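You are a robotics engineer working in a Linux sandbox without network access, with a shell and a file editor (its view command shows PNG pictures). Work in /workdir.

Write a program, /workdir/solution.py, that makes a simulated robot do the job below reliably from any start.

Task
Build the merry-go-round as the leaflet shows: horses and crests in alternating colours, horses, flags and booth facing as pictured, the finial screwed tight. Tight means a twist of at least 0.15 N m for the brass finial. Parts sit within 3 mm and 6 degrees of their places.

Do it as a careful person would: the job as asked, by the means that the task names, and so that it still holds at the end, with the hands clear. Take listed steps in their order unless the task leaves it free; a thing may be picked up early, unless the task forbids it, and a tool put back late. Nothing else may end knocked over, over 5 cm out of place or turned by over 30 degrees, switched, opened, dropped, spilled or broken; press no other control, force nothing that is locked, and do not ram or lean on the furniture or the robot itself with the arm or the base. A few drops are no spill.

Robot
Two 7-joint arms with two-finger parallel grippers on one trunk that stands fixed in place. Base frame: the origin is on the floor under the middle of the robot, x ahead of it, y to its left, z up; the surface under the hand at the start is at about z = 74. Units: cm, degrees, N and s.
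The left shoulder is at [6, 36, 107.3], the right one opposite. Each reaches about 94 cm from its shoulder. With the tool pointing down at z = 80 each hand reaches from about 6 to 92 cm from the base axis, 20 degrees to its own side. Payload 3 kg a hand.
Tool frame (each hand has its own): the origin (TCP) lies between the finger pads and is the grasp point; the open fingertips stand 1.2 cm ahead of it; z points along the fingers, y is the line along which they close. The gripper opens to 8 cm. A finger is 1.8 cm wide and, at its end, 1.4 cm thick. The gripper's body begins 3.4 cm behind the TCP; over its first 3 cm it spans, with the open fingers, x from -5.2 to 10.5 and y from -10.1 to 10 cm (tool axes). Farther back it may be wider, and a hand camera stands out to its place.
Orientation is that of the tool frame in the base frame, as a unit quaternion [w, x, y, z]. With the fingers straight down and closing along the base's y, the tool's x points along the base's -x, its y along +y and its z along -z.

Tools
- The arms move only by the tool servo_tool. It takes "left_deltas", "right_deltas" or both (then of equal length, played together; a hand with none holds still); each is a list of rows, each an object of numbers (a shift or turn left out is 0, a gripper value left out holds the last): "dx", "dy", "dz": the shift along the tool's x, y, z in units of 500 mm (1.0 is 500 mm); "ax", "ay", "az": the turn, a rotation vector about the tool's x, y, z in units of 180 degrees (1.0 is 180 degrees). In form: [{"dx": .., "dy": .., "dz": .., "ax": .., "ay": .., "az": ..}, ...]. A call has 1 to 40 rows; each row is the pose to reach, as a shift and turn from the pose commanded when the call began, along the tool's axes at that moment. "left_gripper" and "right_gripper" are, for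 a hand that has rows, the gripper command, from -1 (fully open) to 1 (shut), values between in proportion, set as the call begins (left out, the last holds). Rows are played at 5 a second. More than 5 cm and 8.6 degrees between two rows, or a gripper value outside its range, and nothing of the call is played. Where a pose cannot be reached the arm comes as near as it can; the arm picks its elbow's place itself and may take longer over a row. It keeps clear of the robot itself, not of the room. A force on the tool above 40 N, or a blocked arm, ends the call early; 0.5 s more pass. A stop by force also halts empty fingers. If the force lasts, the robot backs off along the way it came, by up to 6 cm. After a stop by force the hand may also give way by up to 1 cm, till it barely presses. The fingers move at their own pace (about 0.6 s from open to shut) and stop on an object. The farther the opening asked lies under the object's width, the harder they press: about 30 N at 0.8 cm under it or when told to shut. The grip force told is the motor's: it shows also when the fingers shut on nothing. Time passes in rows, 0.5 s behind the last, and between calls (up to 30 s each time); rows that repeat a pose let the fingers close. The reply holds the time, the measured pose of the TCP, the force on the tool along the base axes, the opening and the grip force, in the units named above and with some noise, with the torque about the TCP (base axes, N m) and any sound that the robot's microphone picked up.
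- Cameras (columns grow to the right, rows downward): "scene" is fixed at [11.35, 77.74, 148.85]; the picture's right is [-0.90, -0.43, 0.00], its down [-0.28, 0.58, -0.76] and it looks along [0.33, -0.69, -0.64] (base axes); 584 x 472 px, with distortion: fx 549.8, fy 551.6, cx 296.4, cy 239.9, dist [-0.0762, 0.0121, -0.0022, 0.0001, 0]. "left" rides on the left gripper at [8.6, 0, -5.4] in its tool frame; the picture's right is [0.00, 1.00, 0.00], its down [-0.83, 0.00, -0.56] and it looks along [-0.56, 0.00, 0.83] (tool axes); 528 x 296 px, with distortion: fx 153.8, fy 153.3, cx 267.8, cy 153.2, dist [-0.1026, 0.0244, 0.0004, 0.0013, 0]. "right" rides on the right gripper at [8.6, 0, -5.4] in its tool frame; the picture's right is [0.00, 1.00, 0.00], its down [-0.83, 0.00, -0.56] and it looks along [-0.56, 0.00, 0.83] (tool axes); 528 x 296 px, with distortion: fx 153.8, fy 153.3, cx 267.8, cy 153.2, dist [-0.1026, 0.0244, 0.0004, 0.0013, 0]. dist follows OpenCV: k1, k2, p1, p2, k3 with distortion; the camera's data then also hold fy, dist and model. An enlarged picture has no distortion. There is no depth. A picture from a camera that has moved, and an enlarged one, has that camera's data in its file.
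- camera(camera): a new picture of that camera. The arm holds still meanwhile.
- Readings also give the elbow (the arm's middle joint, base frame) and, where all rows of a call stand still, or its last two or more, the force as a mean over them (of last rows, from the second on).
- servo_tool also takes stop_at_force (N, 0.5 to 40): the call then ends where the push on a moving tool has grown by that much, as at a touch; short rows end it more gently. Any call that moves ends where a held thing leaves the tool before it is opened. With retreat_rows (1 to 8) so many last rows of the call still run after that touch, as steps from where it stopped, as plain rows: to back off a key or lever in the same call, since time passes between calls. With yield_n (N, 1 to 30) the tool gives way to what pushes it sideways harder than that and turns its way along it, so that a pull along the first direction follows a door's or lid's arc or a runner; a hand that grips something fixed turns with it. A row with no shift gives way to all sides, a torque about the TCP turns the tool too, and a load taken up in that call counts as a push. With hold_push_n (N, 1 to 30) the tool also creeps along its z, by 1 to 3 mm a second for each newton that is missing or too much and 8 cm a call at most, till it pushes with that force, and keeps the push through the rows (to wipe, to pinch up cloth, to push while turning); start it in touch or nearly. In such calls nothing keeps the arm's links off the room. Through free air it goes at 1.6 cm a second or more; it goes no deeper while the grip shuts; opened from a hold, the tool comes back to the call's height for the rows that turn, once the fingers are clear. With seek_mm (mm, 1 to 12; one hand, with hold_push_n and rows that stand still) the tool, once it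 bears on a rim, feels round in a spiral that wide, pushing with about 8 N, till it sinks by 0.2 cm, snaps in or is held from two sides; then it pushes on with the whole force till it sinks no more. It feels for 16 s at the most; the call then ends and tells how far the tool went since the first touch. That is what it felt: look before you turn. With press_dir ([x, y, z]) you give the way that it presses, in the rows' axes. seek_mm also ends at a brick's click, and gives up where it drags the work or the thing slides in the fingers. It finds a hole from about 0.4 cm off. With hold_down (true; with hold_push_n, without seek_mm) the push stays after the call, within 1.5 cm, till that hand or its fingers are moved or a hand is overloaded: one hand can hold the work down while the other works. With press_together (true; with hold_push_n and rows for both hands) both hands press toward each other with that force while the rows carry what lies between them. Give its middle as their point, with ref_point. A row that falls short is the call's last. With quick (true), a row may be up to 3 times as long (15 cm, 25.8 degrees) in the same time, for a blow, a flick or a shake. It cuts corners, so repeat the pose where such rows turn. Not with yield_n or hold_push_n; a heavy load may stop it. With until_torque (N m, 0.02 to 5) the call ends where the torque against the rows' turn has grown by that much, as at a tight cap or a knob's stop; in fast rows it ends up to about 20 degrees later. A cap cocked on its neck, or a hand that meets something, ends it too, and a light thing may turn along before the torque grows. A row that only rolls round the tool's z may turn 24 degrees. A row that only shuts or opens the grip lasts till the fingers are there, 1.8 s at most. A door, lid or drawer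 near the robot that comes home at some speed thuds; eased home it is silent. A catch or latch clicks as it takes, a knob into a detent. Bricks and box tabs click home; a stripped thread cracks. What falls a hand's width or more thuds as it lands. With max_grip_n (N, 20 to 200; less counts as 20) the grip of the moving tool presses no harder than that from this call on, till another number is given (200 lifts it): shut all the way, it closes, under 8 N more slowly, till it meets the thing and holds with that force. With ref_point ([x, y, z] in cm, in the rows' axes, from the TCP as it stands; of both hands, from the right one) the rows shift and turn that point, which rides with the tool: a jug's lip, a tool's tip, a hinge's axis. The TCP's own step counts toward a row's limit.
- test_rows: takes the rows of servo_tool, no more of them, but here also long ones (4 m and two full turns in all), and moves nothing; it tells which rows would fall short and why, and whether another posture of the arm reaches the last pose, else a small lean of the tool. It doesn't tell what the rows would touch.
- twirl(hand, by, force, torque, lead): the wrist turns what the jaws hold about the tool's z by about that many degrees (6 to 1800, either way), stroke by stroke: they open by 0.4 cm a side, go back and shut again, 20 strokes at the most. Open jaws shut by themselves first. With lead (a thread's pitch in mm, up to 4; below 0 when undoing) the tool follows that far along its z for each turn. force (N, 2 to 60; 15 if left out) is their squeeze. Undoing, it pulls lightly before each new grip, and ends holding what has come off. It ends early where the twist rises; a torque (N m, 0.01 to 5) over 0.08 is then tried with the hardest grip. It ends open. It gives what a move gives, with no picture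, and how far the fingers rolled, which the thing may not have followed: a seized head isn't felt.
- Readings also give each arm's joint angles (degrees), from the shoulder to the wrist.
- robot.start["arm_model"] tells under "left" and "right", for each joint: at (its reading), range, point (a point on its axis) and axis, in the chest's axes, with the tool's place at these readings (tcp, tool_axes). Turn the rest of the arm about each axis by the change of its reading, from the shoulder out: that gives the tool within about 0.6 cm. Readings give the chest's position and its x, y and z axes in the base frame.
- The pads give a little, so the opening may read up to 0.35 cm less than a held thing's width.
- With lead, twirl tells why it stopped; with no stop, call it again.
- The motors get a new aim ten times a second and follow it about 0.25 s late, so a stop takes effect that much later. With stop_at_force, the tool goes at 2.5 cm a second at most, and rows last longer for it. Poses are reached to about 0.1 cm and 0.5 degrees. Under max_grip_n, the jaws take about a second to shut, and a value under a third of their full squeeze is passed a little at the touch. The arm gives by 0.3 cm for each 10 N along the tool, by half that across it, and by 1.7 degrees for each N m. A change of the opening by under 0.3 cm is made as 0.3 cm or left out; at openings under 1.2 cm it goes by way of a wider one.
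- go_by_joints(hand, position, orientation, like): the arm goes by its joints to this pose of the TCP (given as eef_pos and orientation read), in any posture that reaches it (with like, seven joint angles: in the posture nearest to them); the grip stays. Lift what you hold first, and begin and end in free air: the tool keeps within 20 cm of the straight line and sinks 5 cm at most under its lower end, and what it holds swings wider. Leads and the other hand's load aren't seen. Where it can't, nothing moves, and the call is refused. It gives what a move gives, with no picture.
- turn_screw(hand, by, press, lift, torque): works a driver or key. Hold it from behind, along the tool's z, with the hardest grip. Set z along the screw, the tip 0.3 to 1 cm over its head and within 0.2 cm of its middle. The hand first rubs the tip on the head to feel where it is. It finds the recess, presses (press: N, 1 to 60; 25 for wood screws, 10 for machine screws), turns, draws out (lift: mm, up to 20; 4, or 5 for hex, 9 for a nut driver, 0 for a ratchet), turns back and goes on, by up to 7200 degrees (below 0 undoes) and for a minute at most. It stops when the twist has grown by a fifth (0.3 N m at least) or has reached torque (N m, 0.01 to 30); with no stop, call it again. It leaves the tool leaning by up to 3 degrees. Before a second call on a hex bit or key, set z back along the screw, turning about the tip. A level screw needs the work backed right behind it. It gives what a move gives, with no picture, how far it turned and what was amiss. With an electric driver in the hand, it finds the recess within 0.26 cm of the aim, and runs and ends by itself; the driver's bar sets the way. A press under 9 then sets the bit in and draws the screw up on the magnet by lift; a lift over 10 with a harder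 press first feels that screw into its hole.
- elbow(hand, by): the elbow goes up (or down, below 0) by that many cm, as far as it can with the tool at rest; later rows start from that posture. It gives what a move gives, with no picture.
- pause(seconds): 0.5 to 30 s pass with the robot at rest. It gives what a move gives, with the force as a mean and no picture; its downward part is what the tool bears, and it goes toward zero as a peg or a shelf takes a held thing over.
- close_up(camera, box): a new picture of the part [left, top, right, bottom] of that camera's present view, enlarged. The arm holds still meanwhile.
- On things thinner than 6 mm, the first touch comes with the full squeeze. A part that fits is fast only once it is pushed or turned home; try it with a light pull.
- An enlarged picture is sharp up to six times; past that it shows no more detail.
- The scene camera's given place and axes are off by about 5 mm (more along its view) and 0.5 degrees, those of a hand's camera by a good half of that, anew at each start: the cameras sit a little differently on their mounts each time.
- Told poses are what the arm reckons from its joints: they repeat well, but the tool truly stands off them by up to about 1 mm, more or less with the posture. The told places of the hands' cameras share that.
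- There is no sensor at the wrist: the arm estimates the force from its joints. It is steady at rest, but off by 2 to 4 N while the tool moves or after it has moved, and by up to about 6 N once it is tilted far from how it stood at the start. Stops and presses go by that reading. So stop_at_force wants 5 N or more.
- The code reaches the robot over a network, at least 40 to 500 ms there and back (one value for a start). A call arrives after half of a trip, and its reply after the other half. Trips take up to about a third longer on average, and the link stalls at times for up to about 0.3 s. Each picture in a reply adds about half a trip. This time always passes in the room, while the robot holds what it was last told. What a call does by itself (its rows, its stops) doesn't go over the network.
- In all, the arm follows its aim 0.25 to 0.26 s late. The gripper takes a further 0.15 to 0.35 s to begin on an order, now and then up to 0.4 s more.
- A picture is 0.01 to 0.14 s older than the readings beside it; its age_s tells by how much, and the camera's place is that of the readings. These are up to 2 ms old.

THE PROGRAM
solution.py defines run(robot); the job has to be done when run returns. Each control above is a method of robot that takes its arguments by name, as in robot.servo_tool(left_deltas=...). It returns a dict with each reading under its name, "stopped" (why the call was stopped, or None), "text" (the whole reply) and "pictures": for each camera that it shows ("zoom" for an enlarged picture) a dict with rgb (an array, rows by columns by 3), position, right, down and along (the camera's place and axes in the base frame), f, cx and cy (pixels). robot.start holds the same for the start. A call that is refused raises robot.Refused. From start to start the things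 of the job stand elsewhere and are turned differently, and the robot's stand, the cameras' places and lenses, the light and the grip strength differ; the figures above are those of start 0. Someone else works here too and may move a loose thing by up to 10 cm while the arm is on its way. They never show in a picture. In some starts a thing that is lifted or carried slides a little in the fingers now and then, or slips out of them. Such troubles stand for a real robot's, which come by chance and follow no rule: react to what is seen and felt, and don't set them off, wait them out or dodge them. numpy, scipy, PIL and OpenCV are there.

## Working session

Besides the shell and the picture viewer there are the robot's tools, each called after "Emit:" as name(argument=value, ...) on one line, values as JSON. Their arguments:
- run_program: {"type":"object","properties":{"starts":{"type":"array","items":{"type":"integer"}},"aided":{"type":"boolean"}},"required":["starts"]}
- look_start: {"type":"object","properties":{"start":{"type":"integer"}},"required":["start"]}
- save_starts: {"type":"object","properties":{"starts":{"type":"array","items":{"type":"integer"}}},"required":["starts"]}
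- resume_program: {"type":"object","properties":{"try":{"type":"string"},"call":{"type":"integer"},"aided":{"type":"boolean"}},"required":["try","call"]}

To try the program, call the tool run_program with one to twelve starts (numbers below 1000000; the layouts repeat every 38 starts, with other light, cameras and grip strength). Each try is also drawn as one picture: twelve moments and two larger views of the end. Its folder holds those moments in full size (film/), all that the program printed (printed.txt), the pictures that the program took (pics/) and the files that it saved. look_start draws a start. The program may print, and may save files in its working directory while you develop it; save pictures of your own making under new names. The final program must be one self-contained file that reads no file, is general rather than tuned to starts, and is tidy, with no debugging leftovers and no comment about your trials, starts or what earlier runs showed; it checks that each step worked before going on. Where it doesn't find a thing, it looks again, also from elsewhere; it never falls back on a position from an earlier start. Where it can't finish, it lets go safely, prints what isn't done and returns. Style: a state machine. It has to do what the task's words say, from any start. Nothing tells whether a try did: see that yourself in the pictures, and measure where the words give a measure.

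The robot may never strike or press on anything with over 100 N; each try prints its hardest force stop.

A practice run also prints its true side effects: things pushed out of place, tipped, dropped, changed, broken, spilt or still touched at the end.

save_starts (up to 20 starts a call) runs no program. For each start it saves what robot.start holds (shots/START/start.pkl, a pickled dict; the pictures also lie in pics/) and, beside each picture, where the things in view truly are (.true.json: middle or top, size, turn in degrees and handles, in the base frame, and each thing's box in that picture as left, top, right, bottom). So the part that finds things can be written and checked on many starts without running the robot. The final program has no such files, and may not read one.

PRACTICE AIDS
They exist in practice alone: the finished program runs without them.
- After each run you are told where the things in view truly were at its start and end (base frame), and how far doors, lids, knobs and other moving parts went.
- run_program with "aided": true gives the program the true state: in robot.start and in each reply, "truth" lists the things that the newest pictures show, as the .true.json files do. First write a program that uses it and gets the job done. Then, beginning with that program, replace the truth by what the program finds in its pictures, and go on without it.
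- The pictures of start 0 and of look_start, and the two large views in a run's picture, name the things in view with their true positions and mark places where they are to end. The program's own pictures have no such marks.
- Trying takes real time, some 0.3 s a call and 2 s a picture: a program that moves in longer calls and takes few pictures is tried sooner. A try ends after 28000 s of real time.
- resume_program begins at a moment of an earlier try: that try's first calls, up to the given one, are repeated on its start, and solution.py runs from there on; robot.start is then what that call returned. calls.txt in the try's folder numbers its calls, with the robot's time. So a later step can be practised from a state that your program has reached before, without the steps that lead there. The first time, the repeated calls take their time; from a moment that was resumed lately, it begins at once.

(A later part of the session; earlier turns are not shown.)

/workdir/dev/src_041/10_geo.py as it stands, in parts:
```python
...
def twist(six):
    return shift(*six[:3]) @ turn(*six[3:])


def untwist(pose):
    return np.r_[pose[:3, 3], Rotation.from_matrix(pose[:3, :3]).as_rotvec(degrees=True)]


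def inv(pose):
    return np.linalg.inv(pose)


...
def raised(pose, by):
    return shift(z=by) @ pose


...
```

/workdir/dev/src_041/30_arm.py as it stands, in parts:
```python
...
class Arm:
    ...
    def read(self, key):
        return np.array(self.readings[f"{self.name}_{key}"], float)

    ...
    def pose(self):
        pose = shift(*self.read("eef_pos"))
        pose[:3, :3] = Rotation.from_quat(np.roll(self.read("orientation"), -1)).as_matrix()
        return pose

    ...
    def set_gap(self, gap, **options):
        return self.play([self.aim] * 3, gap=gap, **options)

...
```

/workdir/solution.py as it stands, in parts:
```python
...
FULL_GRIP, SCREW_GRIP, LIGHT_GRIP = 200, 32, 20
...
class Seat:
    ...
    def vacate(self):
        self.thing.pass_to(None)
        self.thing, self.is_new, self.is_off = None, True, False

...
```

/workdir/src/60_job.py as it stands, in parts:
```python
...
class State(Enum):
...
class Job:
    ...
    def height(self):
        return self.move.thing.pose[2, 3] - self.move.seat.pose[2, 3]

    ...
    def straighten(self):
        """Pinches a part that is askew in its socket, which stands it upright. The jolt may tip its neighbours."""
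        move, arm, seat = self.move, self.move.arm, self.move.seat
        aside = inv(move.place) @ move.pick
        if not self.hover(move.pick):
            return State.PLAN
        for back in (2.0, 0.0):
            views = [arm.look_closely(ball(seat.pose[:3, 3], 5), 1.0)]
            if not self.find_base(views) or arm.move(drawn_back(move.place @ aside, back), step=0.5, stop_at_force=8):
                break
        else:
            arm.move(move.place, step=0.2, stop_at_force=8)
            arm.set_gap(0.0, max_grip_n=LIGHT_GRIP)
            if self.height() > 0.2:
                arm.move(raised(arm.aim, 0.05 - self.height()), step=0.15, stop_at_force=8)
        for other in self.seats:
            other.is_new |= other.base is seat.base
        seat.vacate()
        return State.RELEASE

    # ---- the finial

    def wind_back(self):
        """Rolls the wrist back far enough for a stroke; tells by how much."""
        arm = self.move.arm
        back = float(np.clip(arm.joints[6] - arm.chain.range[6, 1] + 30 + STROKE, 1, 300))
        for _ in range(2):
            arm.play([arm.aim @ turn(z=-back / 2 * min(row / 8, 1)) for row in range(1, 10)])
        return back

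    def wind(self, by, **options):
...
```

View /workdir/pics/f1.png

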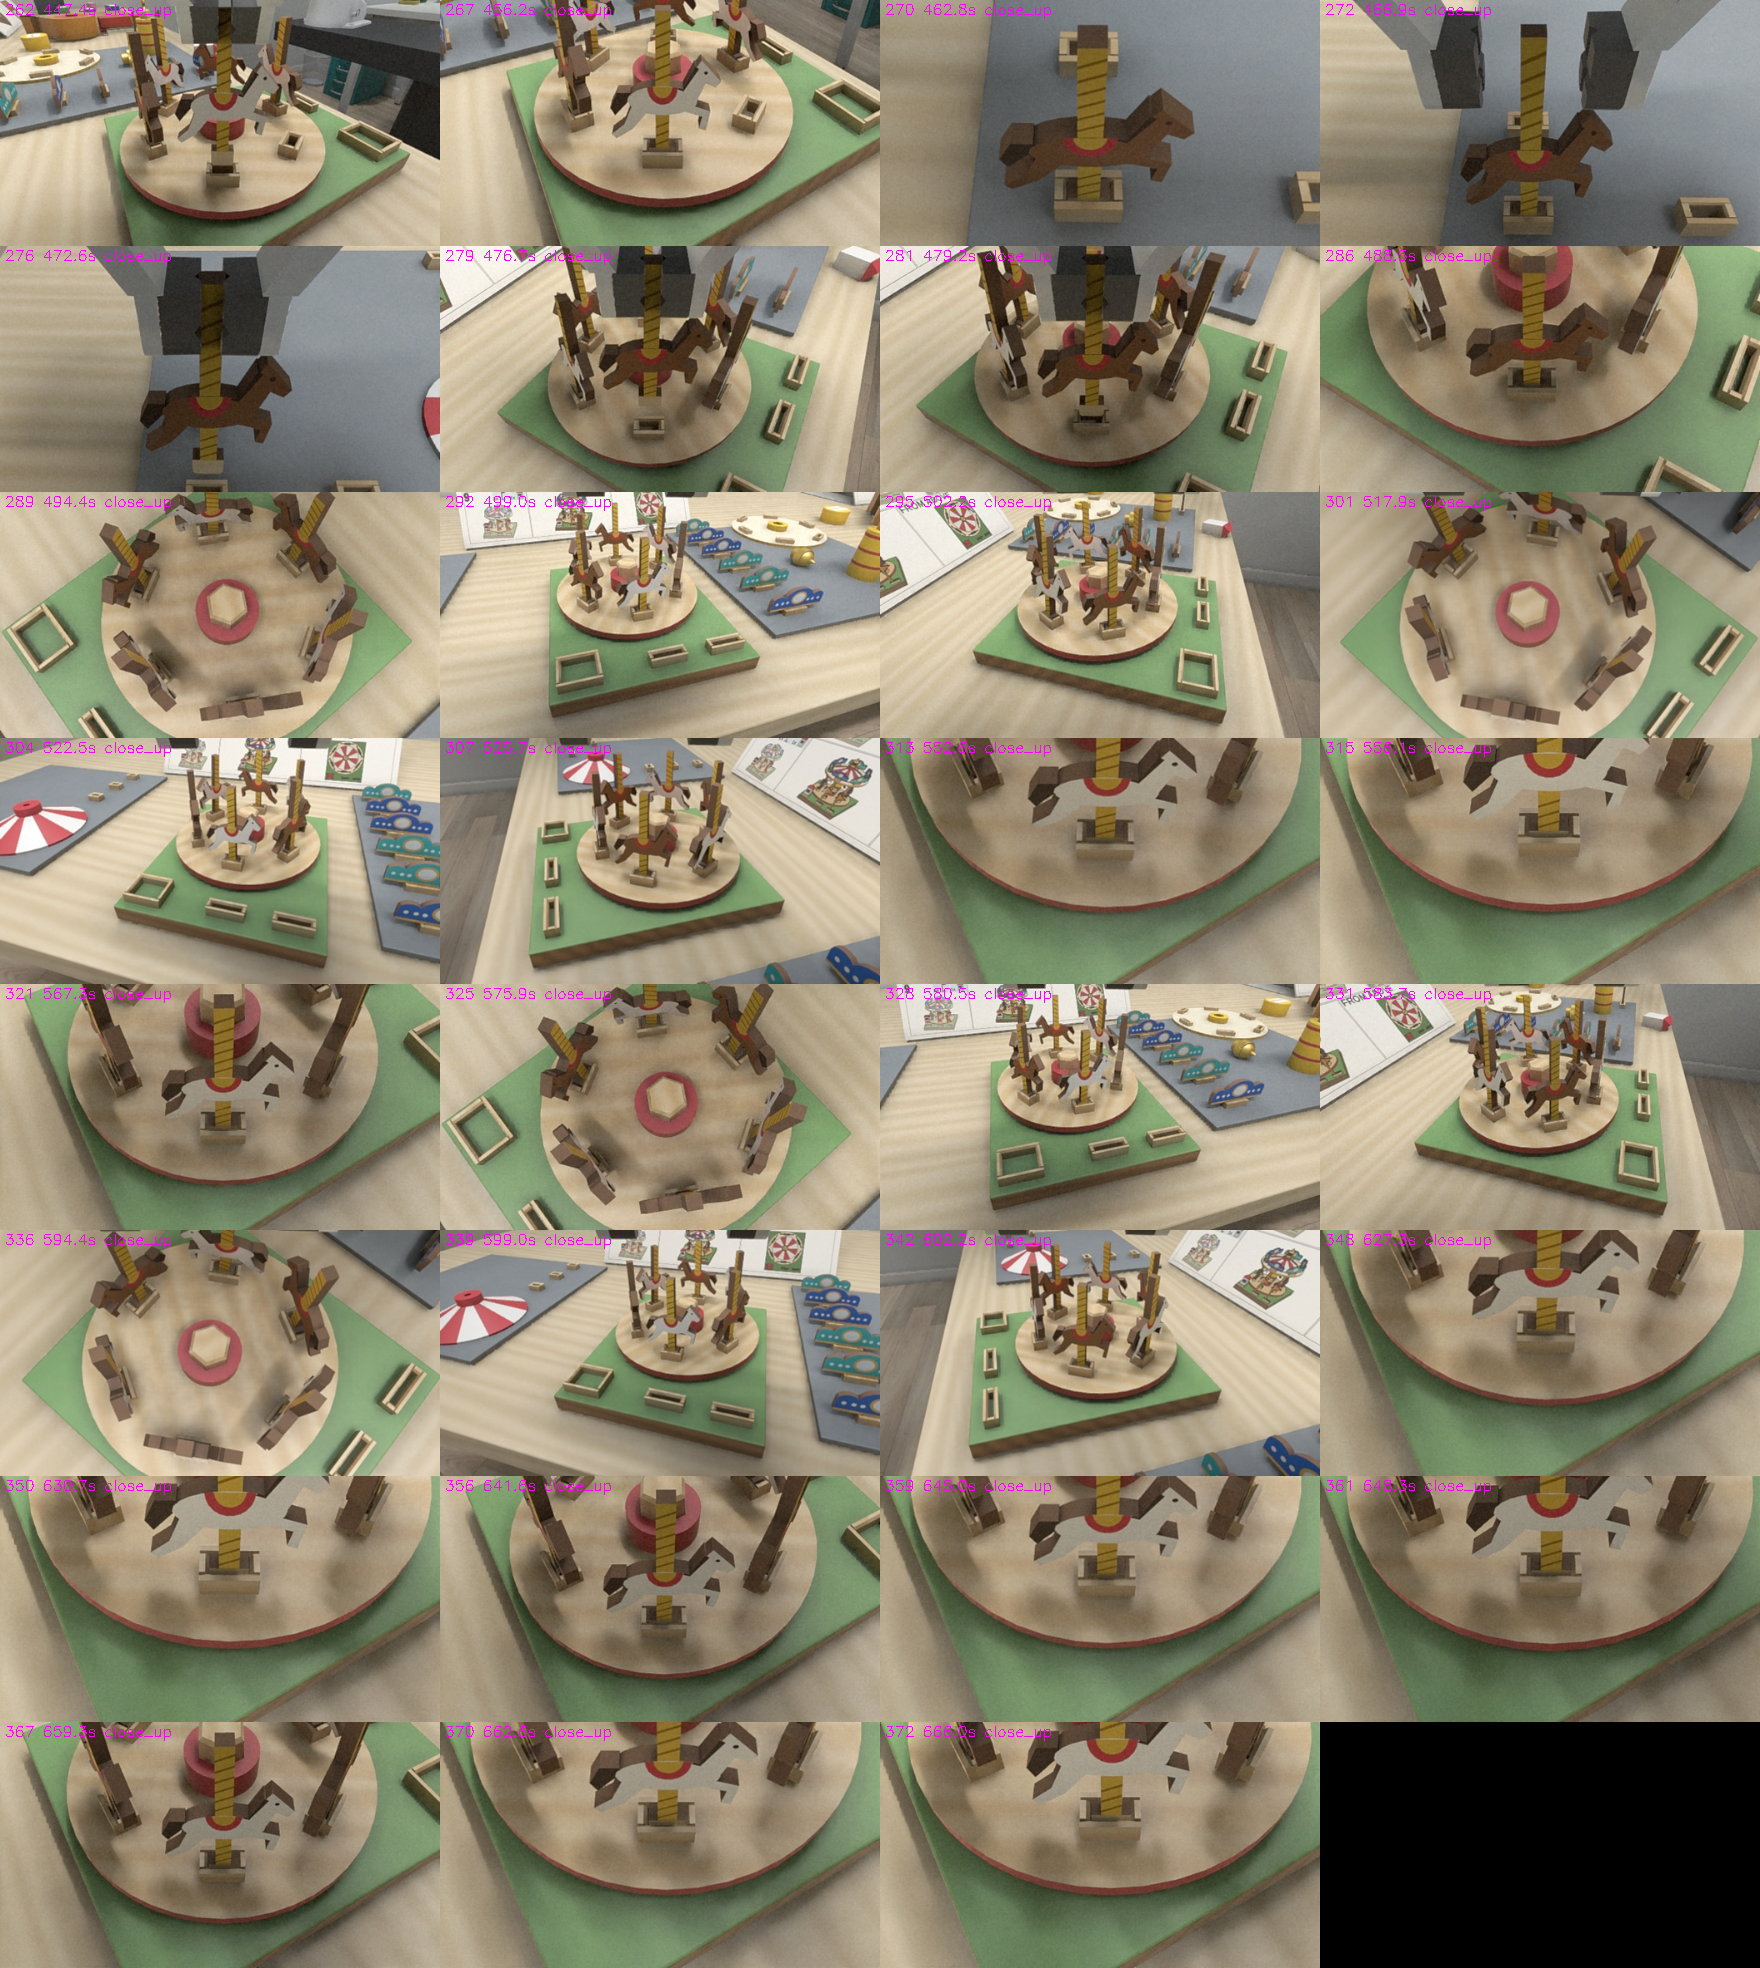

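View /workdir/pics/f2.png

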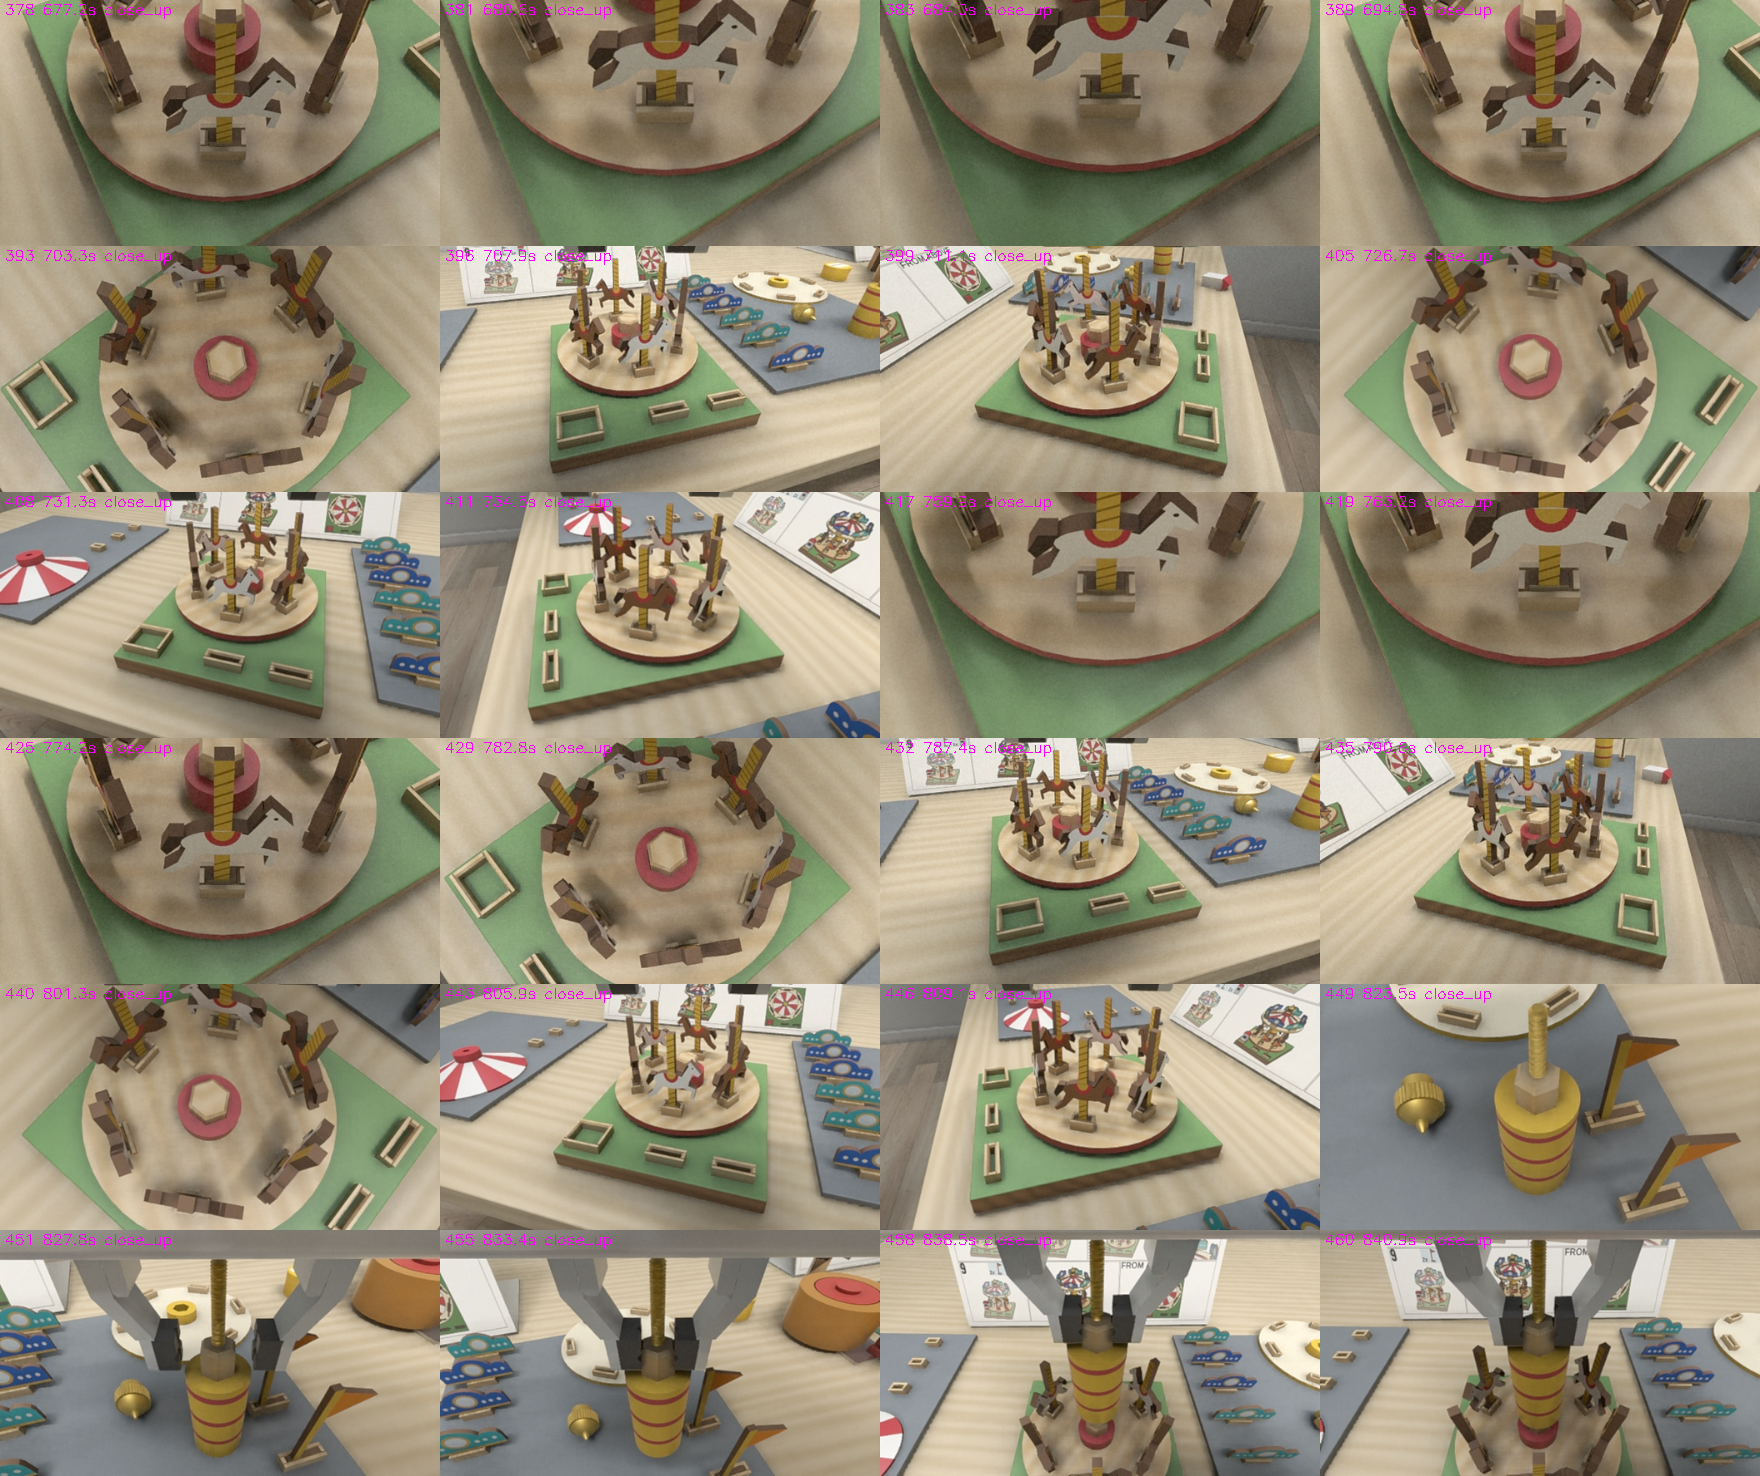

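```bash
cd /workdir; grep -n "HORSE" src/15_parts.py; grep -n "def horse" -A22 src/15_parts.py; grep -n "class Grip" -A30 src/15_parts.py; grep -n "class Kind" -A22 src/15_parts.py; grep -n "def grips" -A25 src/15_parts.py src/50_plan.py | head -80
```

```text
225:HORSE_SEATS = [turn(z=60 * k) @ shift(0, -5.4, 0.6) for k in range(6)]
233:HORSE_HOLDER = Kind("horse holder", socket(1.24, 0.64, 0.9), 180)
237:PLATFORM = Kind("platform", disc_shape(7.6, 0.6, 1.8, 2.2, 2.04, "red", HORSE_HOLDER.shape.at(HORSE_SEATS[0])),
247:HORSES = [Kind(f"{name} horse", horse_shape(coat),
252:               entry=0.9, holder=HORSE_HOLDER, tilts=(90,), play=((0, 5.5),), doubts=(0, 180))
279:KIT = {"left": [([MAT], 1), ([PLATFORM], 1), ([CANOPY], 1), (HORSES, 6)],
284:    return next((kinds for kinds in (HORSES, CRESTS) if kind in kinds), [kind])
160:def horse_shape(coat):
161-    outline = [
162-        (-0.45, 0), (0.45, 0), (0.6, 0.15), (0.6, 0.96), (0.3, 0.96), (0.3, 2.88), (0.97, 3.03),
163-        (1.75, 2.8), (1.63, 2.1), (1.94, 2.05), (2.07, 3.05), (1.42, 3.3), (1.48, 3.66),
164-        (1.79, 4.51), (2.21, 4.31), (2.43, 4.6), (1.58, 5.6), (1.48, 5.27), (1.34, 5.29),
165-        (0.87, 4.21), (0.3, 4.34), (0.3, 7.8), (-0.3, 7.8), (-0.3, 4.34), (-0.8, 4.25),
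166-        (-1.38, 3.93), (-1.39, 4.01), (-1.95, 4.01), (-2.29, 3.23), (-2.09, 2.85), (-1.51, 3.51),
167-        (-1.38, 3.25), (-1.67, 2.35), (-2.29, 1.79), (-2.07, 1.55), (-1.35, 2.08), (-0.72, 2.96),
168-        (-0.3, 2.89), (-0.3, 0.96), (-0.6, 0.96), (-0.6, 0.15)]
169-    hide = [(-1.0, 3.7), (-1.1, 3.2), (-1.3, 2.6), (-0.6, 3.25), (0, 3.1), (0.6, 3.25), (1.0, 3.5),
170-            (1.1, 3.9), (1.4, 4.4), (1.6, 4.8)]
171-    return cut_out(outline, 0.6, dabs(coat, hide) + dabs("yellow", [(0, z) for z in (2.1, 5.0, 5.7, 6.4, 7.1)]))
172-
173-
174-def crest_shape(paint):
175-    outline = mirrored([(0.85, 0), (1.0, 0.15), (1.0, 0.75), (3.2, 0.75), (3.2, 1.85), (3.07, 2.2),
176-                        (2.8, 2.42), (2.4, 2.5), (2.0, 2.42), (1.72, 2.25), (1.45, 2.67),
177-                        (1.03, 2.96), (0.55, 3.14), (0, 3.2)])
178-    oval = line(ring(1, 16) * (0.9, 0.76) + (0, 2.0)) + line([(-3.2, 0.96), (3.2, 0.96)], closed=False)
179-    ground = mirrored([(2.9, 1.2), (2.2, 1.2), (1.3, 1.17), (2.4, 2.1), (1.3, 2.2), (0.9, 2.7)])
180-    return cut_out(outline, 0.4, oval + dabs(paint, ground))
181-
182-
15:class Grip:
16-    """The tool's pose in a part's frame."""
17-    pose: np.ndarray
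18-    width: float
19-    cost: float
20-    loose: bool              # it serves only to stand the part up or to lay it elsewhere
21-    grazes: bool = False     # the fingers all but touch what the part lies on
22-    force: float = FULL_GRIP
23-
24-
25-def grips(point, width, yaws, leans=(0,), backs=(0.0,), loose=False):
26-    """Grips with the pads' middle at a point, or drawn back from it to keep off the table."""
27-    return [Grip(pointing_down(*point, yaw, lean) @ shift(z=-0.4 - back), width,
28-                 abs(lean) / 40 + 2 * back, loose) for yaw, lean, back in product(yaws, leans, backs)]
29-
30-
31-def hub_grips(height, width, yaws):
32-    """Grips on a part's hub from straight above, and leaning ones for where it stands far off."""
33-    leaning = grips((0, 0, height), width, yaws, (-30, -15, 15, 30), (0.2,))
34-    return grips((0, 0, height), width, yaws) + [replace(grip, cost=grip.cost + 1) for grip in leaning]
35-
36-
37-def lengthwise(length):
38-    """Loose grips on both ends of a part that lies on its side."""
39-    return [Grip(turn(x=-90) @ grip.pose, length, grip.cost, True)
40-            for grip in grips((0, -length / 2, 0), length, BY_FACES, (-40, -20, 0, 20), (0, 0.6))]
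41-
42-
43-def tip_depth(lean):
44-    """How far the rounded fingertips reach below the pads' middle."""
45-    return 0.45 * (1 + abs(np.cos(np.radians(lean))) + abs(np.sin(np.radians(lean))))
88:class Kind:
89-    """What is known of a sort of thing before it is seen."""
90-    name: str
91-    shape: Shape
92-    period: float = 360.0        # the turn after which it looks the same
93-    grips: list = field(default_factory=list)
94-    entry: float = 0.0           # how far above its seat it comes free
95-    holder: "Kind" = None
96-    tilts: tuple = ()            # at which it can lie on its side
97-    play: tuple = ()             # the turns about x and y by which it can lean in its socket, either way
98-    doubts: tuple = (0,)         # turns after which it looks nearly the same
99-    marks: tuple = tuple(PAINTS)  # the paints by which it is looked for
100-
101-    def rests(self):
102-        """Its poses at rest with its middle over the origin, the upright one first."""
103-        poses = [turn(x=tilt) @ shift(*-self.shape.middle) for tilt in (0, *self.tilts)]
104-        return [raised(pose, -self.shape.lowest(pose)) for pose in poses]
105-
106-    def tumbles(self):
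107-        """Poses with its middle at the origin and any side up."""
108-        tilts = [(tilt, yaw) for tilt in range(0, 181, 30) for yaw in
109-                 np.linspace(0, self.period, 1 + round(self.period / 33 * np.sin(np.radians(tilt))), endpoint=False)]
110-        return [turn(x=tilt) @ turn(z=yaw) @ shift(*-self.shape.middle) for tilt, yaw in tilts]
src/15_parts.py:25:def grips(point, width, yaws, leans=(0,), backs=(0.0,), loose=False):
src/15_parts.py-26-    """Grips with the pads' middle at a point, or drawn back from it to keep off the table."""
src/15_parts.py-27-    return [Grip(pointing_down(*point, yaw, lean) @ shift(z=-0.4 - back), width,
src/15_parts.py-28-                 abs(lean) / 40 + 2 * back, loose) for yaw, lean, back in product(yaws, leans, backs)]
src/15_parts.py-29-
src/15_parts.py-30-
src/15_parts.py-31-def hub_grips(height, width, yaws):
src/15_parts.py-32-    """Grips on a part's hub from straight above, and leaning ones for where it stands far off."""
src/15_parts.py-33-    leaning = grips((0, 0, height), width, yaws, (-30, -15, 15, 30), (0.2,))
src/15_parts.py-34-    return grips((0, 0, height), width, yaws) + [replace(grip, cost=grip.cost + 1) for grip in leaning]
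src/15_parts.py-35-
src/15_parts.py-36-
src/15_parts.py-37-def lengthwise(length):
src/15_parts.py-38-    """Loose grips on both ends of a part that lies on its side."""
src/15_parts.py-39-    return [Grip(turn(x=-90) @ grip.pose, length, grip.cost, True)
src/15_parts.py-40-            for grip in grips((0, -length / 2, 0), length, BY_FACES, (-40, -20, 0, 20), (0, 0.6))]
src/15_parts.py-41-
src/15_parts.py-42-
src/15_parts.py-43-def tip_depth(lean):
src/15_parts.py-44-    """How far the rounded fingertips reach below the pads' middle."""
src/15_parts.py-45-    return 0.45 * (1 + abs(np.cos(np.radians(lean))) + abs(np.sin(np.radians(lean))))
src/15_parts.py-46-
src/15_parts.py-47-
src/15_parts.py-48-def touches(pose, spots):
src/15_parts.py-49-    """Grips of no width, with the fingertips on these spots of a part's upper face."""
src/15_parts.py-50-    return [Grip(inv(pose) @ pointing_down(x, y, z + tip_depth(lean), yaw, lean) @ shift(z=-0.4),
```

```bash
cd /workdir && sed -n 186,345p src/50_plan.py; cat dev/cfg.txt; echo; cat dev/tail.py
```

```text
                     (-94, -44, 69, 139, 45, 67, -52), (-101, -58, 72, 138, 56, 78, -60)], float)


def rest_pose(arm):
    return pointing_down(48, 50 * SIDE[arm.name], 102)


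def rest_postures(arm):
    mirror = np.array([-SIDE[arm.name], 1] * 4)[:7]
    return [arm.chain.follow(rest_pose(arm), posture * mirror) for posture in POSTURES]


def is_wound_up(arm):
    return np.abs(arm.joints[[0, 2, 4]]).max() > 80


@dataclass
class Move:
    """One way to bring a thing to a seat. Of the poses in which it looks alike, it is taken in one."""
    thing: Thing
    start: np.ndarray
    grip: Grip
    seat: Seat
    cost: float
    wide: float = None               # the opening on the way in
    arm: Arm = None
    posture: np.ndarray = None       # to be taken first, at rest
    views: list = None               # of the thing where it is picked up
    held: np.ndarray = None          # the thing's pose in the hand
    misses: int = 0
    strokes: int = 0
    slides: int = 0

    @property
    def pick(self):
        return self.start @ self.grip.pose

    @property
    def place(self):
        return self.seat.pose @ self.grip.pose

    @property
    def ajar(self):
        return max(self.grip.width + 0.9, 2.2)


def is_workable(tool):
    """Whether the tool points downwards and closes about level."""
    return tool[2, 2] < -0.4 and abs(tool[2, 1]) < 0.45


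def awkwardness(tool):
    """Grows from zero as the tool turns its camera from the robot's side, or closes on a slope."""
    return abs(wrap(yaw_of(tool) - 180)) / 400 + 4 * abs(tool[2, 1])


def faces_robot(thing):
    return abs(wrap(yaw_of(thing.pose) + 90)) < 15


class Planner:
    """Chooses the thing, the grip, the arm and its posture for a seat.

    A bold one goes closer to the leaflet and the clutter, and folds an arm tighter.
    """

    LEAST_ROOM = 0.15

    def __init__(self, world, arms, failed, boldness):
        self.world, self.arms, self.failed = world, arms, failed
        self.least_stretch = 0.0 if boldness else 17.5
        self.room_without = lru_cache(None)(lambda *things: Room(world, things, boldness))
        self.postures = lru_cache(None)(rest_postures)
        self.spares = {}

    def spare(self, room, tool, grip, gap, lift=0.0):
        """The least room that the hand has at a pose, on its way back from there, and above it."""
        tool = raised(tool, 0.4 * grip.grazes)
        key = room, gap, (tool + 1e-6).round(2).tobytes()
        if key not in self.spares:
            poses = [drawn_back(tool, by) for by in (0, 1, 2, 4, HOVER)]
            poses += [raised(tool, by) for by in np.arange(lift, 0.5, -1.5)]
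            self.spares[key] = Room.FAR
            for pose in poses:
                if self.spares[key] > 0:
                    self.spares[key] = min(self.spares[key], room.of_hand(pose, gap))
        return self.spares[key]

    def opening(self, room, pick, grip):
        """The room at a pick with the fingers' opening; that is a narrow one only if it leaves more room."""
        wide, narrow = min(grip.width + 2.0, 8.0), max(grip.width + 1.0, 1.5)
        return max((self.spare(room, pick, grip, gap), gap) for gap in (wide, narrow))

    def arms_for(self, *tools):
        """The arms that can work at these poses, without folding too tightly or meeting the other one at its rest."""
        if not all(map(is_workable, tools)):
            return []
        tightest = min(arm.chain.stretch(drawn_back(tool, HOVER)) for arm in self.arms for tool in tools)
        return [arm for arm in self.arms if tightest > self.least_stretch and arm.chain.reaches(*tools)
                and min(SIDE[arm.name] * tool[1, 3] for tool in tools) > -36]

    def picks(self, thing, loose):
        poses = ((start, grip, start @ grip.pose) for start in thing.kind.alike(thing.pose)
                 for grip in thing.kind.grips if loose or not grip.loose)
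        return [(start, grip, pick) for start, grip, pick in poses if self.arms_for(pick)]

    def options(self, things, seats, loose=False, gone=()):
        """The moves that leave room for the hand, cheapest first, each with the cost of its tightness."""
        moves = []
        for thing in things:
            for (start, grip, pick), (seat, cost) in product(self.picks(thing, loose), seats):
                place = seat.pose @ grip.pose
                arms = self.arms_for(place, pick)
                if arms:
                    cost += 0.5 * max(min(arm.chain.stretch(pick) for arm in arms) - ARM_LENGTH + 4, 0)
                    looks_outwards = seat.base and seat.local[:2, 3] @ (seat.local @ grip.pose)[:2, 0] < -1
                    cost += grip.cost + awkwardness(pick) + awkwardness(place) + 0.6 * bool(looks_outwards)
                    cost += 0.01 * (pick[0, 3] + norm(pick[:3, 3] - place[:3, 3]))
                    moves.append(Move(thing, start, grip, seat, cost))
        for move in sorted(moves, key=lambda move: move.cost):
            spare, move.wide = self.opening(self.room_without(*gone), move.pick, move.grip)
            if spare > self.LEAST_ROOM:
                room = self.room_without(*gone or [move.thing])
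                spare = min(spare, self.spare(room, move.place, move.grip, move.ajar, move.seat.entry + 2.5))
            if spare > self.LEAST_ROOM:
                yield move, 1.5 * max(0.8 - spare, 0) + 8 * max(0.4 - spare, 0)

    def strain(self, move, chain, path):
        """How hard a move is on an arm that begins with a path; infinite if it cannot make it."""
        strain = 0.0
        for tool, room in ((move.pick, self.room_without()), (move.place, self.room_without(move.thing))):
            path = path.on_to(chain, raised(tool, 10), drawn_back(tool, HOVER), tool)
            if path is None or room.of_wrist(chain, path.postures[-1]) < 0.5:
                return np.inf
            strain += chain.strain(path.postures[-1])
            path = path.on_to(chain, raised(tool, 10))
            if path is None:
                return np.inf
        return strain + path.strain

    def beginnings(self, move):
        """The arms and postures that may begin a move, as (cost, arm, posture)."""
        for arm in self.arms_for(move.pick, move.place):
            if not any(other is arm and near(pick, move.pick, 1, 12) for other, pick in self.failed):
                across = 0.04 * max(-SIDE[arm.name] * (move.pick[1, 3] + move.place[1, 3]), 0)
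                yield across + 0.5 * is_wound_up(arm), arm, None
                for number, posture in enumerate(self.postures(arm)):
                    yield across + 0.4 + 0.1 * number, arm, posture

    def choose(self, things, seats, loose=False):
        chosen, least = None, np.inf
        for move, tightness in islice(self.options(things, seats, loose), 60):
            if move.cost > least - 0.15:
                break
            for cost, arm, posture in sorted(self.beginnings(move), key=lambda beginning: beginning[0]):
                cost += move.cost + tightness
                if cost < least - 0.15:
                    path = Path([arm.aim], [arm.joints]) if posture is None else Path([rest_pose(arm)], [posture])
                    cost += self.strain(move, arm.chain, path)
                    if cost < least:
{'limit':150,'attempts':3,'hook':'/workdir/dev/h_253.py','resume':'/workdir/runs/052_start253/st/0058_PLAN.pkl'}



# ======================= development harness
import pickle, time, os, io, traceback
np.set_printoptions(precision=2,suppress=True,linewidth=200)
LOGF=open('log.txt','w',buffering=1)
def log(*a): print(*a,file=LOGF)
KINDS={k.name:k for k in [MAT,LEAFLET,HORSE_HOLDER,CREST_HOLDER,FLAG_HOLDER,PLINTH,PLATFORM,DECK,CANOPY,COLUMN,*HORSES,*CRESTS,FINIAL,BOOTH,FLAG]}
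LAST=['']
class Proxy:
    def __init__(s,robot): s.r=robot; s.n=0; s.start=robot.start; s.Refused=robot.Refused; s.truth=robot.start.get('truth')
    def __getattr__(s,name):
        f=getattr(s.r,name)
        def g(**k):
            s.n+=1
            try: r=f(**k)
            except s.Refused as e:
                log('  #%d %s REFUSED %s'%(s.n,name,e)); raise
            if r.get('truth'): s.truth=r['truth']
            LAST[0]=r.get('text','')
            if name not in('camera','close_up','test_rows'):
                h=k.get('hand') or ('left' if 'left_deltas' in k else 'right')
                log('  #%d %s %s rows %d t %.0f pos'%(s.n,name,h[0],len(k.get(h+'_deltas',[])),r.get('clock',0)),np.array(r[h+'_eef_pos']),'F',np.array(r[h+'_force']).round(1),'Tz %.2f'%r[h+'_torque'][2],'gap',r[h+'_finger_gap'],'gf',r[h+'_grip_force'],'J',np.array(r[h+'_joint angles']).round().astype(int),('STOP '+str(r['stopped'])) if r['stopped'] else '',' '.join(l for l in r['text'].split('\n') if not l.startswith(('left_','right_','clock','chest')))[:300] if (name!='servo_tool' or r['stopped'] or 'sound' in r['text']) else '')
            return r
        return g
class Pk(pickle.Pickler):
    def persistent_id(s,o):
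        if isinstance(o,Kind): return ('k',o.name)
        if isinstance(o,Proxy): return ('r',0)
        if isinstance(o,State): return ('s',o.name)
        if isinstance(o,type) and globals().get(o.__name__) is o: return ('c',o.__name__)
def unpickle(path,robot):
    class U(pickle.Unpickler):
        def persistent_load(s,p): return {'k':lambda:KINDS[p[1]],'r':lambda:robot,'s':lambda:State[p[1]],'c':lambda:globals()[p[1]]}[p[0]]()
    return U(open(path,'rb')).load()
NV=[0]; JOB=[None]
_view_of=Arm.view_of
def view_of(self,picture):
    v=_view_of(self,picture); v.n=self.robot.n if self.robot.n else -1-(self.name=='right')
    pic={k:picture[k] for k in ('f','fy','cx','cy','dist') if k in picture}
    with open('views.pkl','ab') as f: pickle.dump(dict(n=v.n,hand=self.name,pic=pic,png=cv2.imencode('.png',v.rgb)[1],tool=v.tool,gap=v.gap,mount=v.mount,cast=v.cast,joints=self.joints,truth=self.robot.truth),f)
    return v
Arm.view_of=view_of
TN={'plinth':'plinth','platform':'platform','horse':'horse','column':'column','deck':'deck','crest':'crest','finial':'finial','booth':'booth','flag':'flag','canopy':'canopy'}
def versus(thing):
    T=[t for t in (JOB[0].robot.truth or []) if thing.kind.name.split()[-1] in t['name']]
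    if not T: return ''
    t=min(T,key=lambda t:norm(thing.middle-t['centre']))
    return 'TRUE err %s yaw %.1f tilt %s'%(thing.middle-t['centre'],wrap(yaw_of(thing.pose)-t['yaw'],thing.kind.period),t.get('tilt'))
_locate=World.locate
def locate(self,thing,views,spread,poses=None,**o):
    before=thing.pose; t=time.process_time(); f=_locate(self,thing,views,spread,poses,**o)
    fr=o.get('frame'); fr=shift(*thing.middle) if fr is None else fr
    log('    fit %-11s v%s s%.2f e %.2f p %.2f n %4.0f%s'%(thing.kind.name,[v.n for v in views],spread[0],f.edges,f.paint,f.support,'' if f.is_fair else ' BAD'),'d',untwist(inv(fr)@f.pose@inv(before)@fr) if f.pose is not None else None,'lean %.1f'%tilt_of(f.pose) if f.pose is not None and thing.kind.holder else '',versus(thing),'%.1fs'%(time.process_time()-t))
    with open('fits.pkl','ab') as g: pickle.dump(dict(views=[v.n for v in views],kind=thing.kind.name,before=before,pose=f.pose,world=[(x.kind.name,x.pose,x.rides_on(thing)) for x in self.things]),g)
    return f
World.locate=locate
_gather=World.gather
def gather(self,kinds,count,views,centre,reach,askew=False):
    t=time.process_time(); got=_gather(self,kinds,count,views,centre,reach,askew)
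    log('  gather',kinds[0].name,'%d/%d'%(len(got),count),'%.0fs'%(time.process_time()-t))
    for g in got: log('      ',g.kind.name,g.middle,'yaw %.0f tilt %.0f'%(yaw_of(g.pose),tilt_of(g.pose)),versus(g))
    return got
World.gather=gather
_find_route=find_route
_cf=Arm.can_follow
def can_follow(self,poses):
    r=_cf(self,poses)
    if not r: log("  CANT follow",len(poses),LAST[0][:260].replace("\n"," "))
    return r
Arm.can_follow=can_follow
def find_route(world,arm,goal,gap):
    r=_find_route(world,arm,goal,gap)
    if r is None: log('  NO ROUTE',arm.name,goal[:3,3],'yaw %.0f tilt %.0f'%(wrap(yaw_of(goal)-180),180-tilt_of(goal)))
    return r
_rib=rib_shift
def rib_shift(*a):
    r=_rib(*a); log('  ribs %.1f height %.2f'%(r,JOB[0].height())); return r
_fm=find_mount
def find_mount(*a):
    m,f=_fm(*a); log('  mount',untwist(inv(MOUNT)@m),'e %.2f p %.2f'%(f.edges,f.paint)); return m,f
def run(robot):
    px=Proxy(robot); cfg=eval(open('/workdir/dev/cfg.txt').read())
    if cfg.get('resume'):
        job,state,px.n=unpickle(cfg['resume'],px)
        for arm in job.arms.values(): arm.readings.update(robot.start)
        for q in job.seats: q.__dict__.setdefault('pinches',0)
        for k,v in vars(Job(Proxy(type('R',(),dict(start={**job.arms['left'].readings,'pictures':{n:a.lens for n,a in job.arms.items()}},Refused=None))))).items(): job.__dict__.setdefault(k,v)
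    else: job,state=Job(px),State.FIND_PLINTH
    JOB[0]=job; os.makedirs('st',exist_ok=True); t0=time.time()
    try:
        if cfg.get('hook'): exec(open(cfg['hook']).read(),globals()); state=hook(job,state)
        while state is not State.DONE:
            for arm in job.arms.values():
                for k in ('pictures','truth','text'): arm.readings.pop(k,None)
                arm.lens={**arm.lens,'rgb':np.broadcast_to(np.uint8(0),arm.lens['rgb'].shape)}
            if state in (State.PLAN,State.ALIGN,State.SCREW,State.SEARCH,State.INSPECT,State.CARRY,State.PUT_BACK,State.SURVEY,State.RECOVER,State.STRAIGHTEN,State.EASE_BACK):
                with open('st/%04d_%s.pkl'%(px.n,state.name),'wb') as f: vs=job.move and job.move.views; job.move and setattr(job.move,'views',[]); Pk(f).dump((job,state,px.n)); job.move and setattr(job.move,'views',vs)
            if state.name==cfg.get('until') or sum(s.thing is not None for s in job.seats)>=cfg.get('seats',99) or time.time()-t0>cfg.get('limit',2400): break
            m=job.move; t=time.process_time()
            log('%s call %d real %.0f'%(state.name,px.n,time.time()-t0),*(() if state is not State.APPROACH else (m.thing.kind.name,m.arm.name,'seat' if m.seat in job.seats else 'REST','at',m.thing.middle,'yaws %.0f %.0f leans %.0f %.0f cost %.2f %s'%(wrap(yaw_of(m.pick)-180),wrap(yaw_of(m.place)-180),180-tilt_of(m.pick),180-tilt_of(m.place),m.cost,m.posture))))
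            STATE[0]=state.name
            if state is State.STRAIGHTEN: log('  PINCH',job.seats.index(m.seat),m.arm.name,'yaw %.0f lean %.0f cost %.1f'%(wrap(yaw_of(m.place)-180),180-tilt_of(m.place),m.cost))
            if state is State.PLAN and cfg.get('skip'):
                q=job.next_seat()
                if q and q.attempts>=cfg['skip'] and (q.kind.holder or q.kind is BOOTH): log('  SKIP',q.kind.name); print('SKIP',q.kind.name); job.seats.remove(q); job.missing=[]
            try: state=getattr(job,state.name.lower())()
            except Dropped: state=State.RECOVER
    except Exception:
        log(traceback.format_exc()); print('CRASH',traceback.format_exc()[-300:])
    job.report(); print('seated',sum(s.thing is not None for s in job.seats),'attempts',''.join('%x'%min(s.attempts,15) for s in job.seats),'pinches',''.join('%x'%s.pinches for s in job.seats),'calls',px.n,'real %.0f cpu %.0f'%(time.time()-t0,time.process_time()),'MB',__import__('resource').getrusage(0).ru_maxrss//1024)
    if cfg.get('after'): exec(open(cfg['after']).read(),globals()); after(job)
# ---- deliberate drops
CFG=eval(open('/workdir/dev/cfg.txt').read()); STATE=['']; DROPS=[None]
_fly=Job.fly
def fly(self,arm,goal,gap=None):
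    if DROPS[0] is None:
        import re; m=re.search(r'start(\d+)',os.getcwd()); log('  cwd',os.getcwd()) if not m else 0
        DROPS[0]=dict(CFG.get('drops',{}).get(int(m[1]) if m else -1,{}))
    k=self.seats.index(self.move.seat) if self.move and self.move.seat in self.seats else None
    if arm.load and k in DROPS[0] and STATE[0]=='CARRY':
        route=find_route(self.world,arm,goal,arm.gap)
        if route:
            share=DROPS[0].pop(k); arm.play(route[:max(1,int(share*len(route)))]); log('  DROP',arm.load.kind.name,arm.load.middle,'over',arm.load.skin[:,2].min()-self.world.table)
            arm.play([arm.aim],gap=arm.gap+1.0); arm.play([arm.aim]*2,gap=0.0)
    return _fly(self,arm,goal,gap)
Job.fly=fly
```

```bash
cd /workdir && sed -n 245,262p src/15_parts.py; sed -n 345,350p src/50_plan.py; grep -n "BY_FACES =\|BY_EDGES\|LIGHT_GRIP =" src/*.py | head; grep -h "PINCH\|pinches" runs/0*/log.txt 2>/dev/null | wc -l; grep -h "PINCH" runs/0*/log.txt | awk '{print $2}' | sort -n | uniq -c | tr '\n' ' '; grep -h pinches runs/0*/printed.txt | awk '{print $6}' | sort | uniq -c | sort -rn | head -20; grep -n "def pointing_down" -A6 src/10_geo.py; cat dev/h_253.py
```

```text
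              + [grip for z in (5.0, 3.0, 1.0) for grip in grips((0, 0, z), 3.4, ALL_ROUND, (-90, 90), loose=True)],
              entry=1.4, tilts=(90,), doubts=(0, 15, 30, 45))
HORSES = [Kind(f"{name} horse", horse_shape(coat),
               grips=grips((0, 0, 6.85), 0.6, BY_ENDS) + grips((0, 0, 6.9), 0.6, BY_ENDS, SLANTS)
               + by_edges(0, 6.9, 0.6, 0.6, STEEP)
               + anyhow(0.6, [(0, 6.9, 0.6, 0), (0, 0.3, 1.2, 0), (-0.1, 3.1, 4.36, 0), (0, 3.03, 4.35, -29),
                              (0.1, 3.14, 5.49, 32), (-0.24, 3.57, 5.44, 50)], [(0, 6.9), (0, 0.6)]),
               entry=0.9, holder=HORSE_HOLDER, tilts=(90,), play=((0, 5.5),), doubts=(0, 180))
          for name, coat in (("white", "grey"), ("brown", "brown"))]
CRESTS = [Kind(f"{paint} crest", crest_shape(paint), 180,
               grips((0, 0, 2.2), 0.4, BY_FACES, backs=(0, 1.15))
               + grips((0, 0, 2.5), 0.4, BY_FACES, (-45, 45), (0, 0.5, 0.9))
               + grips((0, 0, 1.6), 6.4, BY_ENDS, loose=True)
               + grips((0, 0, 1.5), 6.4, BY_ENDS, SLANTS, (0.8,), loose=True)
               + by_edges(0, 1.7, 6.4, 0.4, STEEP)
               + anyhow(0.4, [(0, 1.5, 6.4, 0), (0, -0.3, 2.0, 0), (0, 1.6, 3.2, 90), (2.45, 1.62, 1.75, 90)],
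                        [(0, 1.3), (2.3, 1.5)]),
               entry=0.7, holder=CREST_HOLDER, tilts=(90,), play=((8, 0), (34, 0))) for paint in ("blue", "teal")]
                    if cost < least:
                        chosen, least = replace(move, arm=arm, posture=posture, cost=cost), cost
        return chosen

    def onward(self, thing, pose, goal):
        """The cost of bringing a thing on from another pose to a seat, if there is one to go to."""
src/15_parts.py:11:FULL_GRIP, SCREW_GRIP, LIGHT_GRIP = 200, 32, 20
src/15_parts.py:227:ALL_ROUND, BY_FLATS, BY_ENDS, BY_FACES = range(0, 360, 15), range(30, 360, 60), (90, 270), (0, 180)
82
      1 1       2 2       2 5       1 6      15 9       8 10      18 11      12 12      10 13      13 14      38 00000000000000000000
      5 00000000010000000000
      3 00000000000100000000
      3 00000000000010000000
      2 00000000010100000000
      2 00000000000001000000
      2 00000000000000100000
      1 01000000000010000000
      1 00100000000000100000
      1 00100000000000000000
      1 00000110000000000000
      1 00000100001131100000
      1 00000000020001200000
      1 00000000011210100000
      1 00000000011120000000
      1 00000000011111000000
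      1 00000000010200100000
      1 00000000010101100000
      1 00000000010001000000
      1 00000000001400100000
def hook(job,state):
    for a in job.arms.values(): a.aim=a.pose; a.load=None
    W=job.world; pl=job.plinth.thing; job.move=None
    pl.pose=standing(57.85,7.32,W.table,-90)@shift(*(-PLINTH.shape.middle*(1,1,0)))
    for s in job.seats[:16]:
        th=job.free(s.kind)[0]; th.pose=s.pose; s.take(th); s.is_new=False
    job.next_seat().attempts=CFG.get('attempts',0); job.missing=[]
    log('plinth',pl.middle,yaw_of(pl.pose),job.free(FINIAL)[0].middle)
    return State.PLAN
```

```bash
cd /workdir && grep -n "^def twist" -A14 src/10_geo.py; grep -n "    def move" -A16 src/30_arm.py; python - <<'EOF'
p='/workdir/src/60_job.py'
s=open(p).read()
old='''            arm.set_gap(0.0, max_grip_n=LIGHT_GRIP)
            if self.height() > 0.2:
                arm.move(raised(arm.aim, 0.05 - self.height()), step=0.15, stop_at_force=8)
        for other in self.seats:
'''
new='''            arm.set_gap(0.0, max_grip_n=LIGHT_GRIP)
            if seat.pinches > 1:
                self.tip_back()
            if self.height() > 0.2:
                arm.move(raised(arm.aim, 0.05 - self.height()), step=0.15, stop_at_force=8)
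        for other in self.seats:
'''
assert old in s
s=s.replace(old,new)
old='''        seat.vacate()
        return State.RELEASE

    # ---- the finial
'''
new='''        seat.vacate()
        return State.RELEASE

    def tip_back(self):
        """A pinch leaves a lean along the pads as it is, so the hand tips the part back about its foot."""
        move, closing = self.move, self.move.grip.pose[:3, 1]
        lean = untwist(inv(move.seat.pose) @ move.thing.pose)[3:] @ closing
        if abs(lean) > 2:
            back = twist(np.r_[0, 0, 0, -np.clip(lean, -8, 8) * closing])
            move.arm.move(move.seat.pose @ back @ move.grip.pose, step=0.15, angle=1.5, stop_at_force=8)

    # ---- the finial
'''
assert old in s
s=s.replace(old,new)
open(p,'w').write(s)
EOF
cat src/*.py dev/tail.py > solution.py; echo "{'until':'PLAN'}" > dev/cfg.txt; python -m py_compile solution.py && echo ok
```

```text
18:def twist(six):
19-    return shift(*six[:3]) @ turn(*six[3:])
20-
21-
22-def untwist(pose):
23-    return np.r_[pose[:3, 3], Rotation.from_matrix(pose[:3, :3]).as_rotvec(degrees=True)]
24-
25-
26-def inv(pose):
27-    return np.linalg.inv(pose)
28-
29-
30-def carry(pose, points):
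31-    return np.asarray(points, float) @ pose[:3, :3].T + pose[:3, 3]
32-
211:    def move(self, *stops, step=2.0, angle=6.0, **options):
212-        """Goes straight from stop to stop and comes to rest."""
213-        poses = [self.aim]
214-        for stop in stops:
215-            poses += between(poses[-1], stop, step, angle)
216-        return self.play(poses[1:] + poses[-1:], **options)
217-
218-    def set_gap(self, gap, **options):
219-        return self.play([self.aim] * 3, gap=gap, **options)
220-
221-    def view_of(self, picture):
222-        """The camera's axes are told more finely than the tool's."""
223-        tool = self.pose
224-        axes = np.c_[picture["right"], picture["down"], picture["along"]]
225-        tool[:3, :3] = Rotation.from_matrix(axes @ MOUNT[:3, :3].T).as_matrix()
226-        return View(picture, tool, self.mount, self.gap, self.cast)
227-
ok
```

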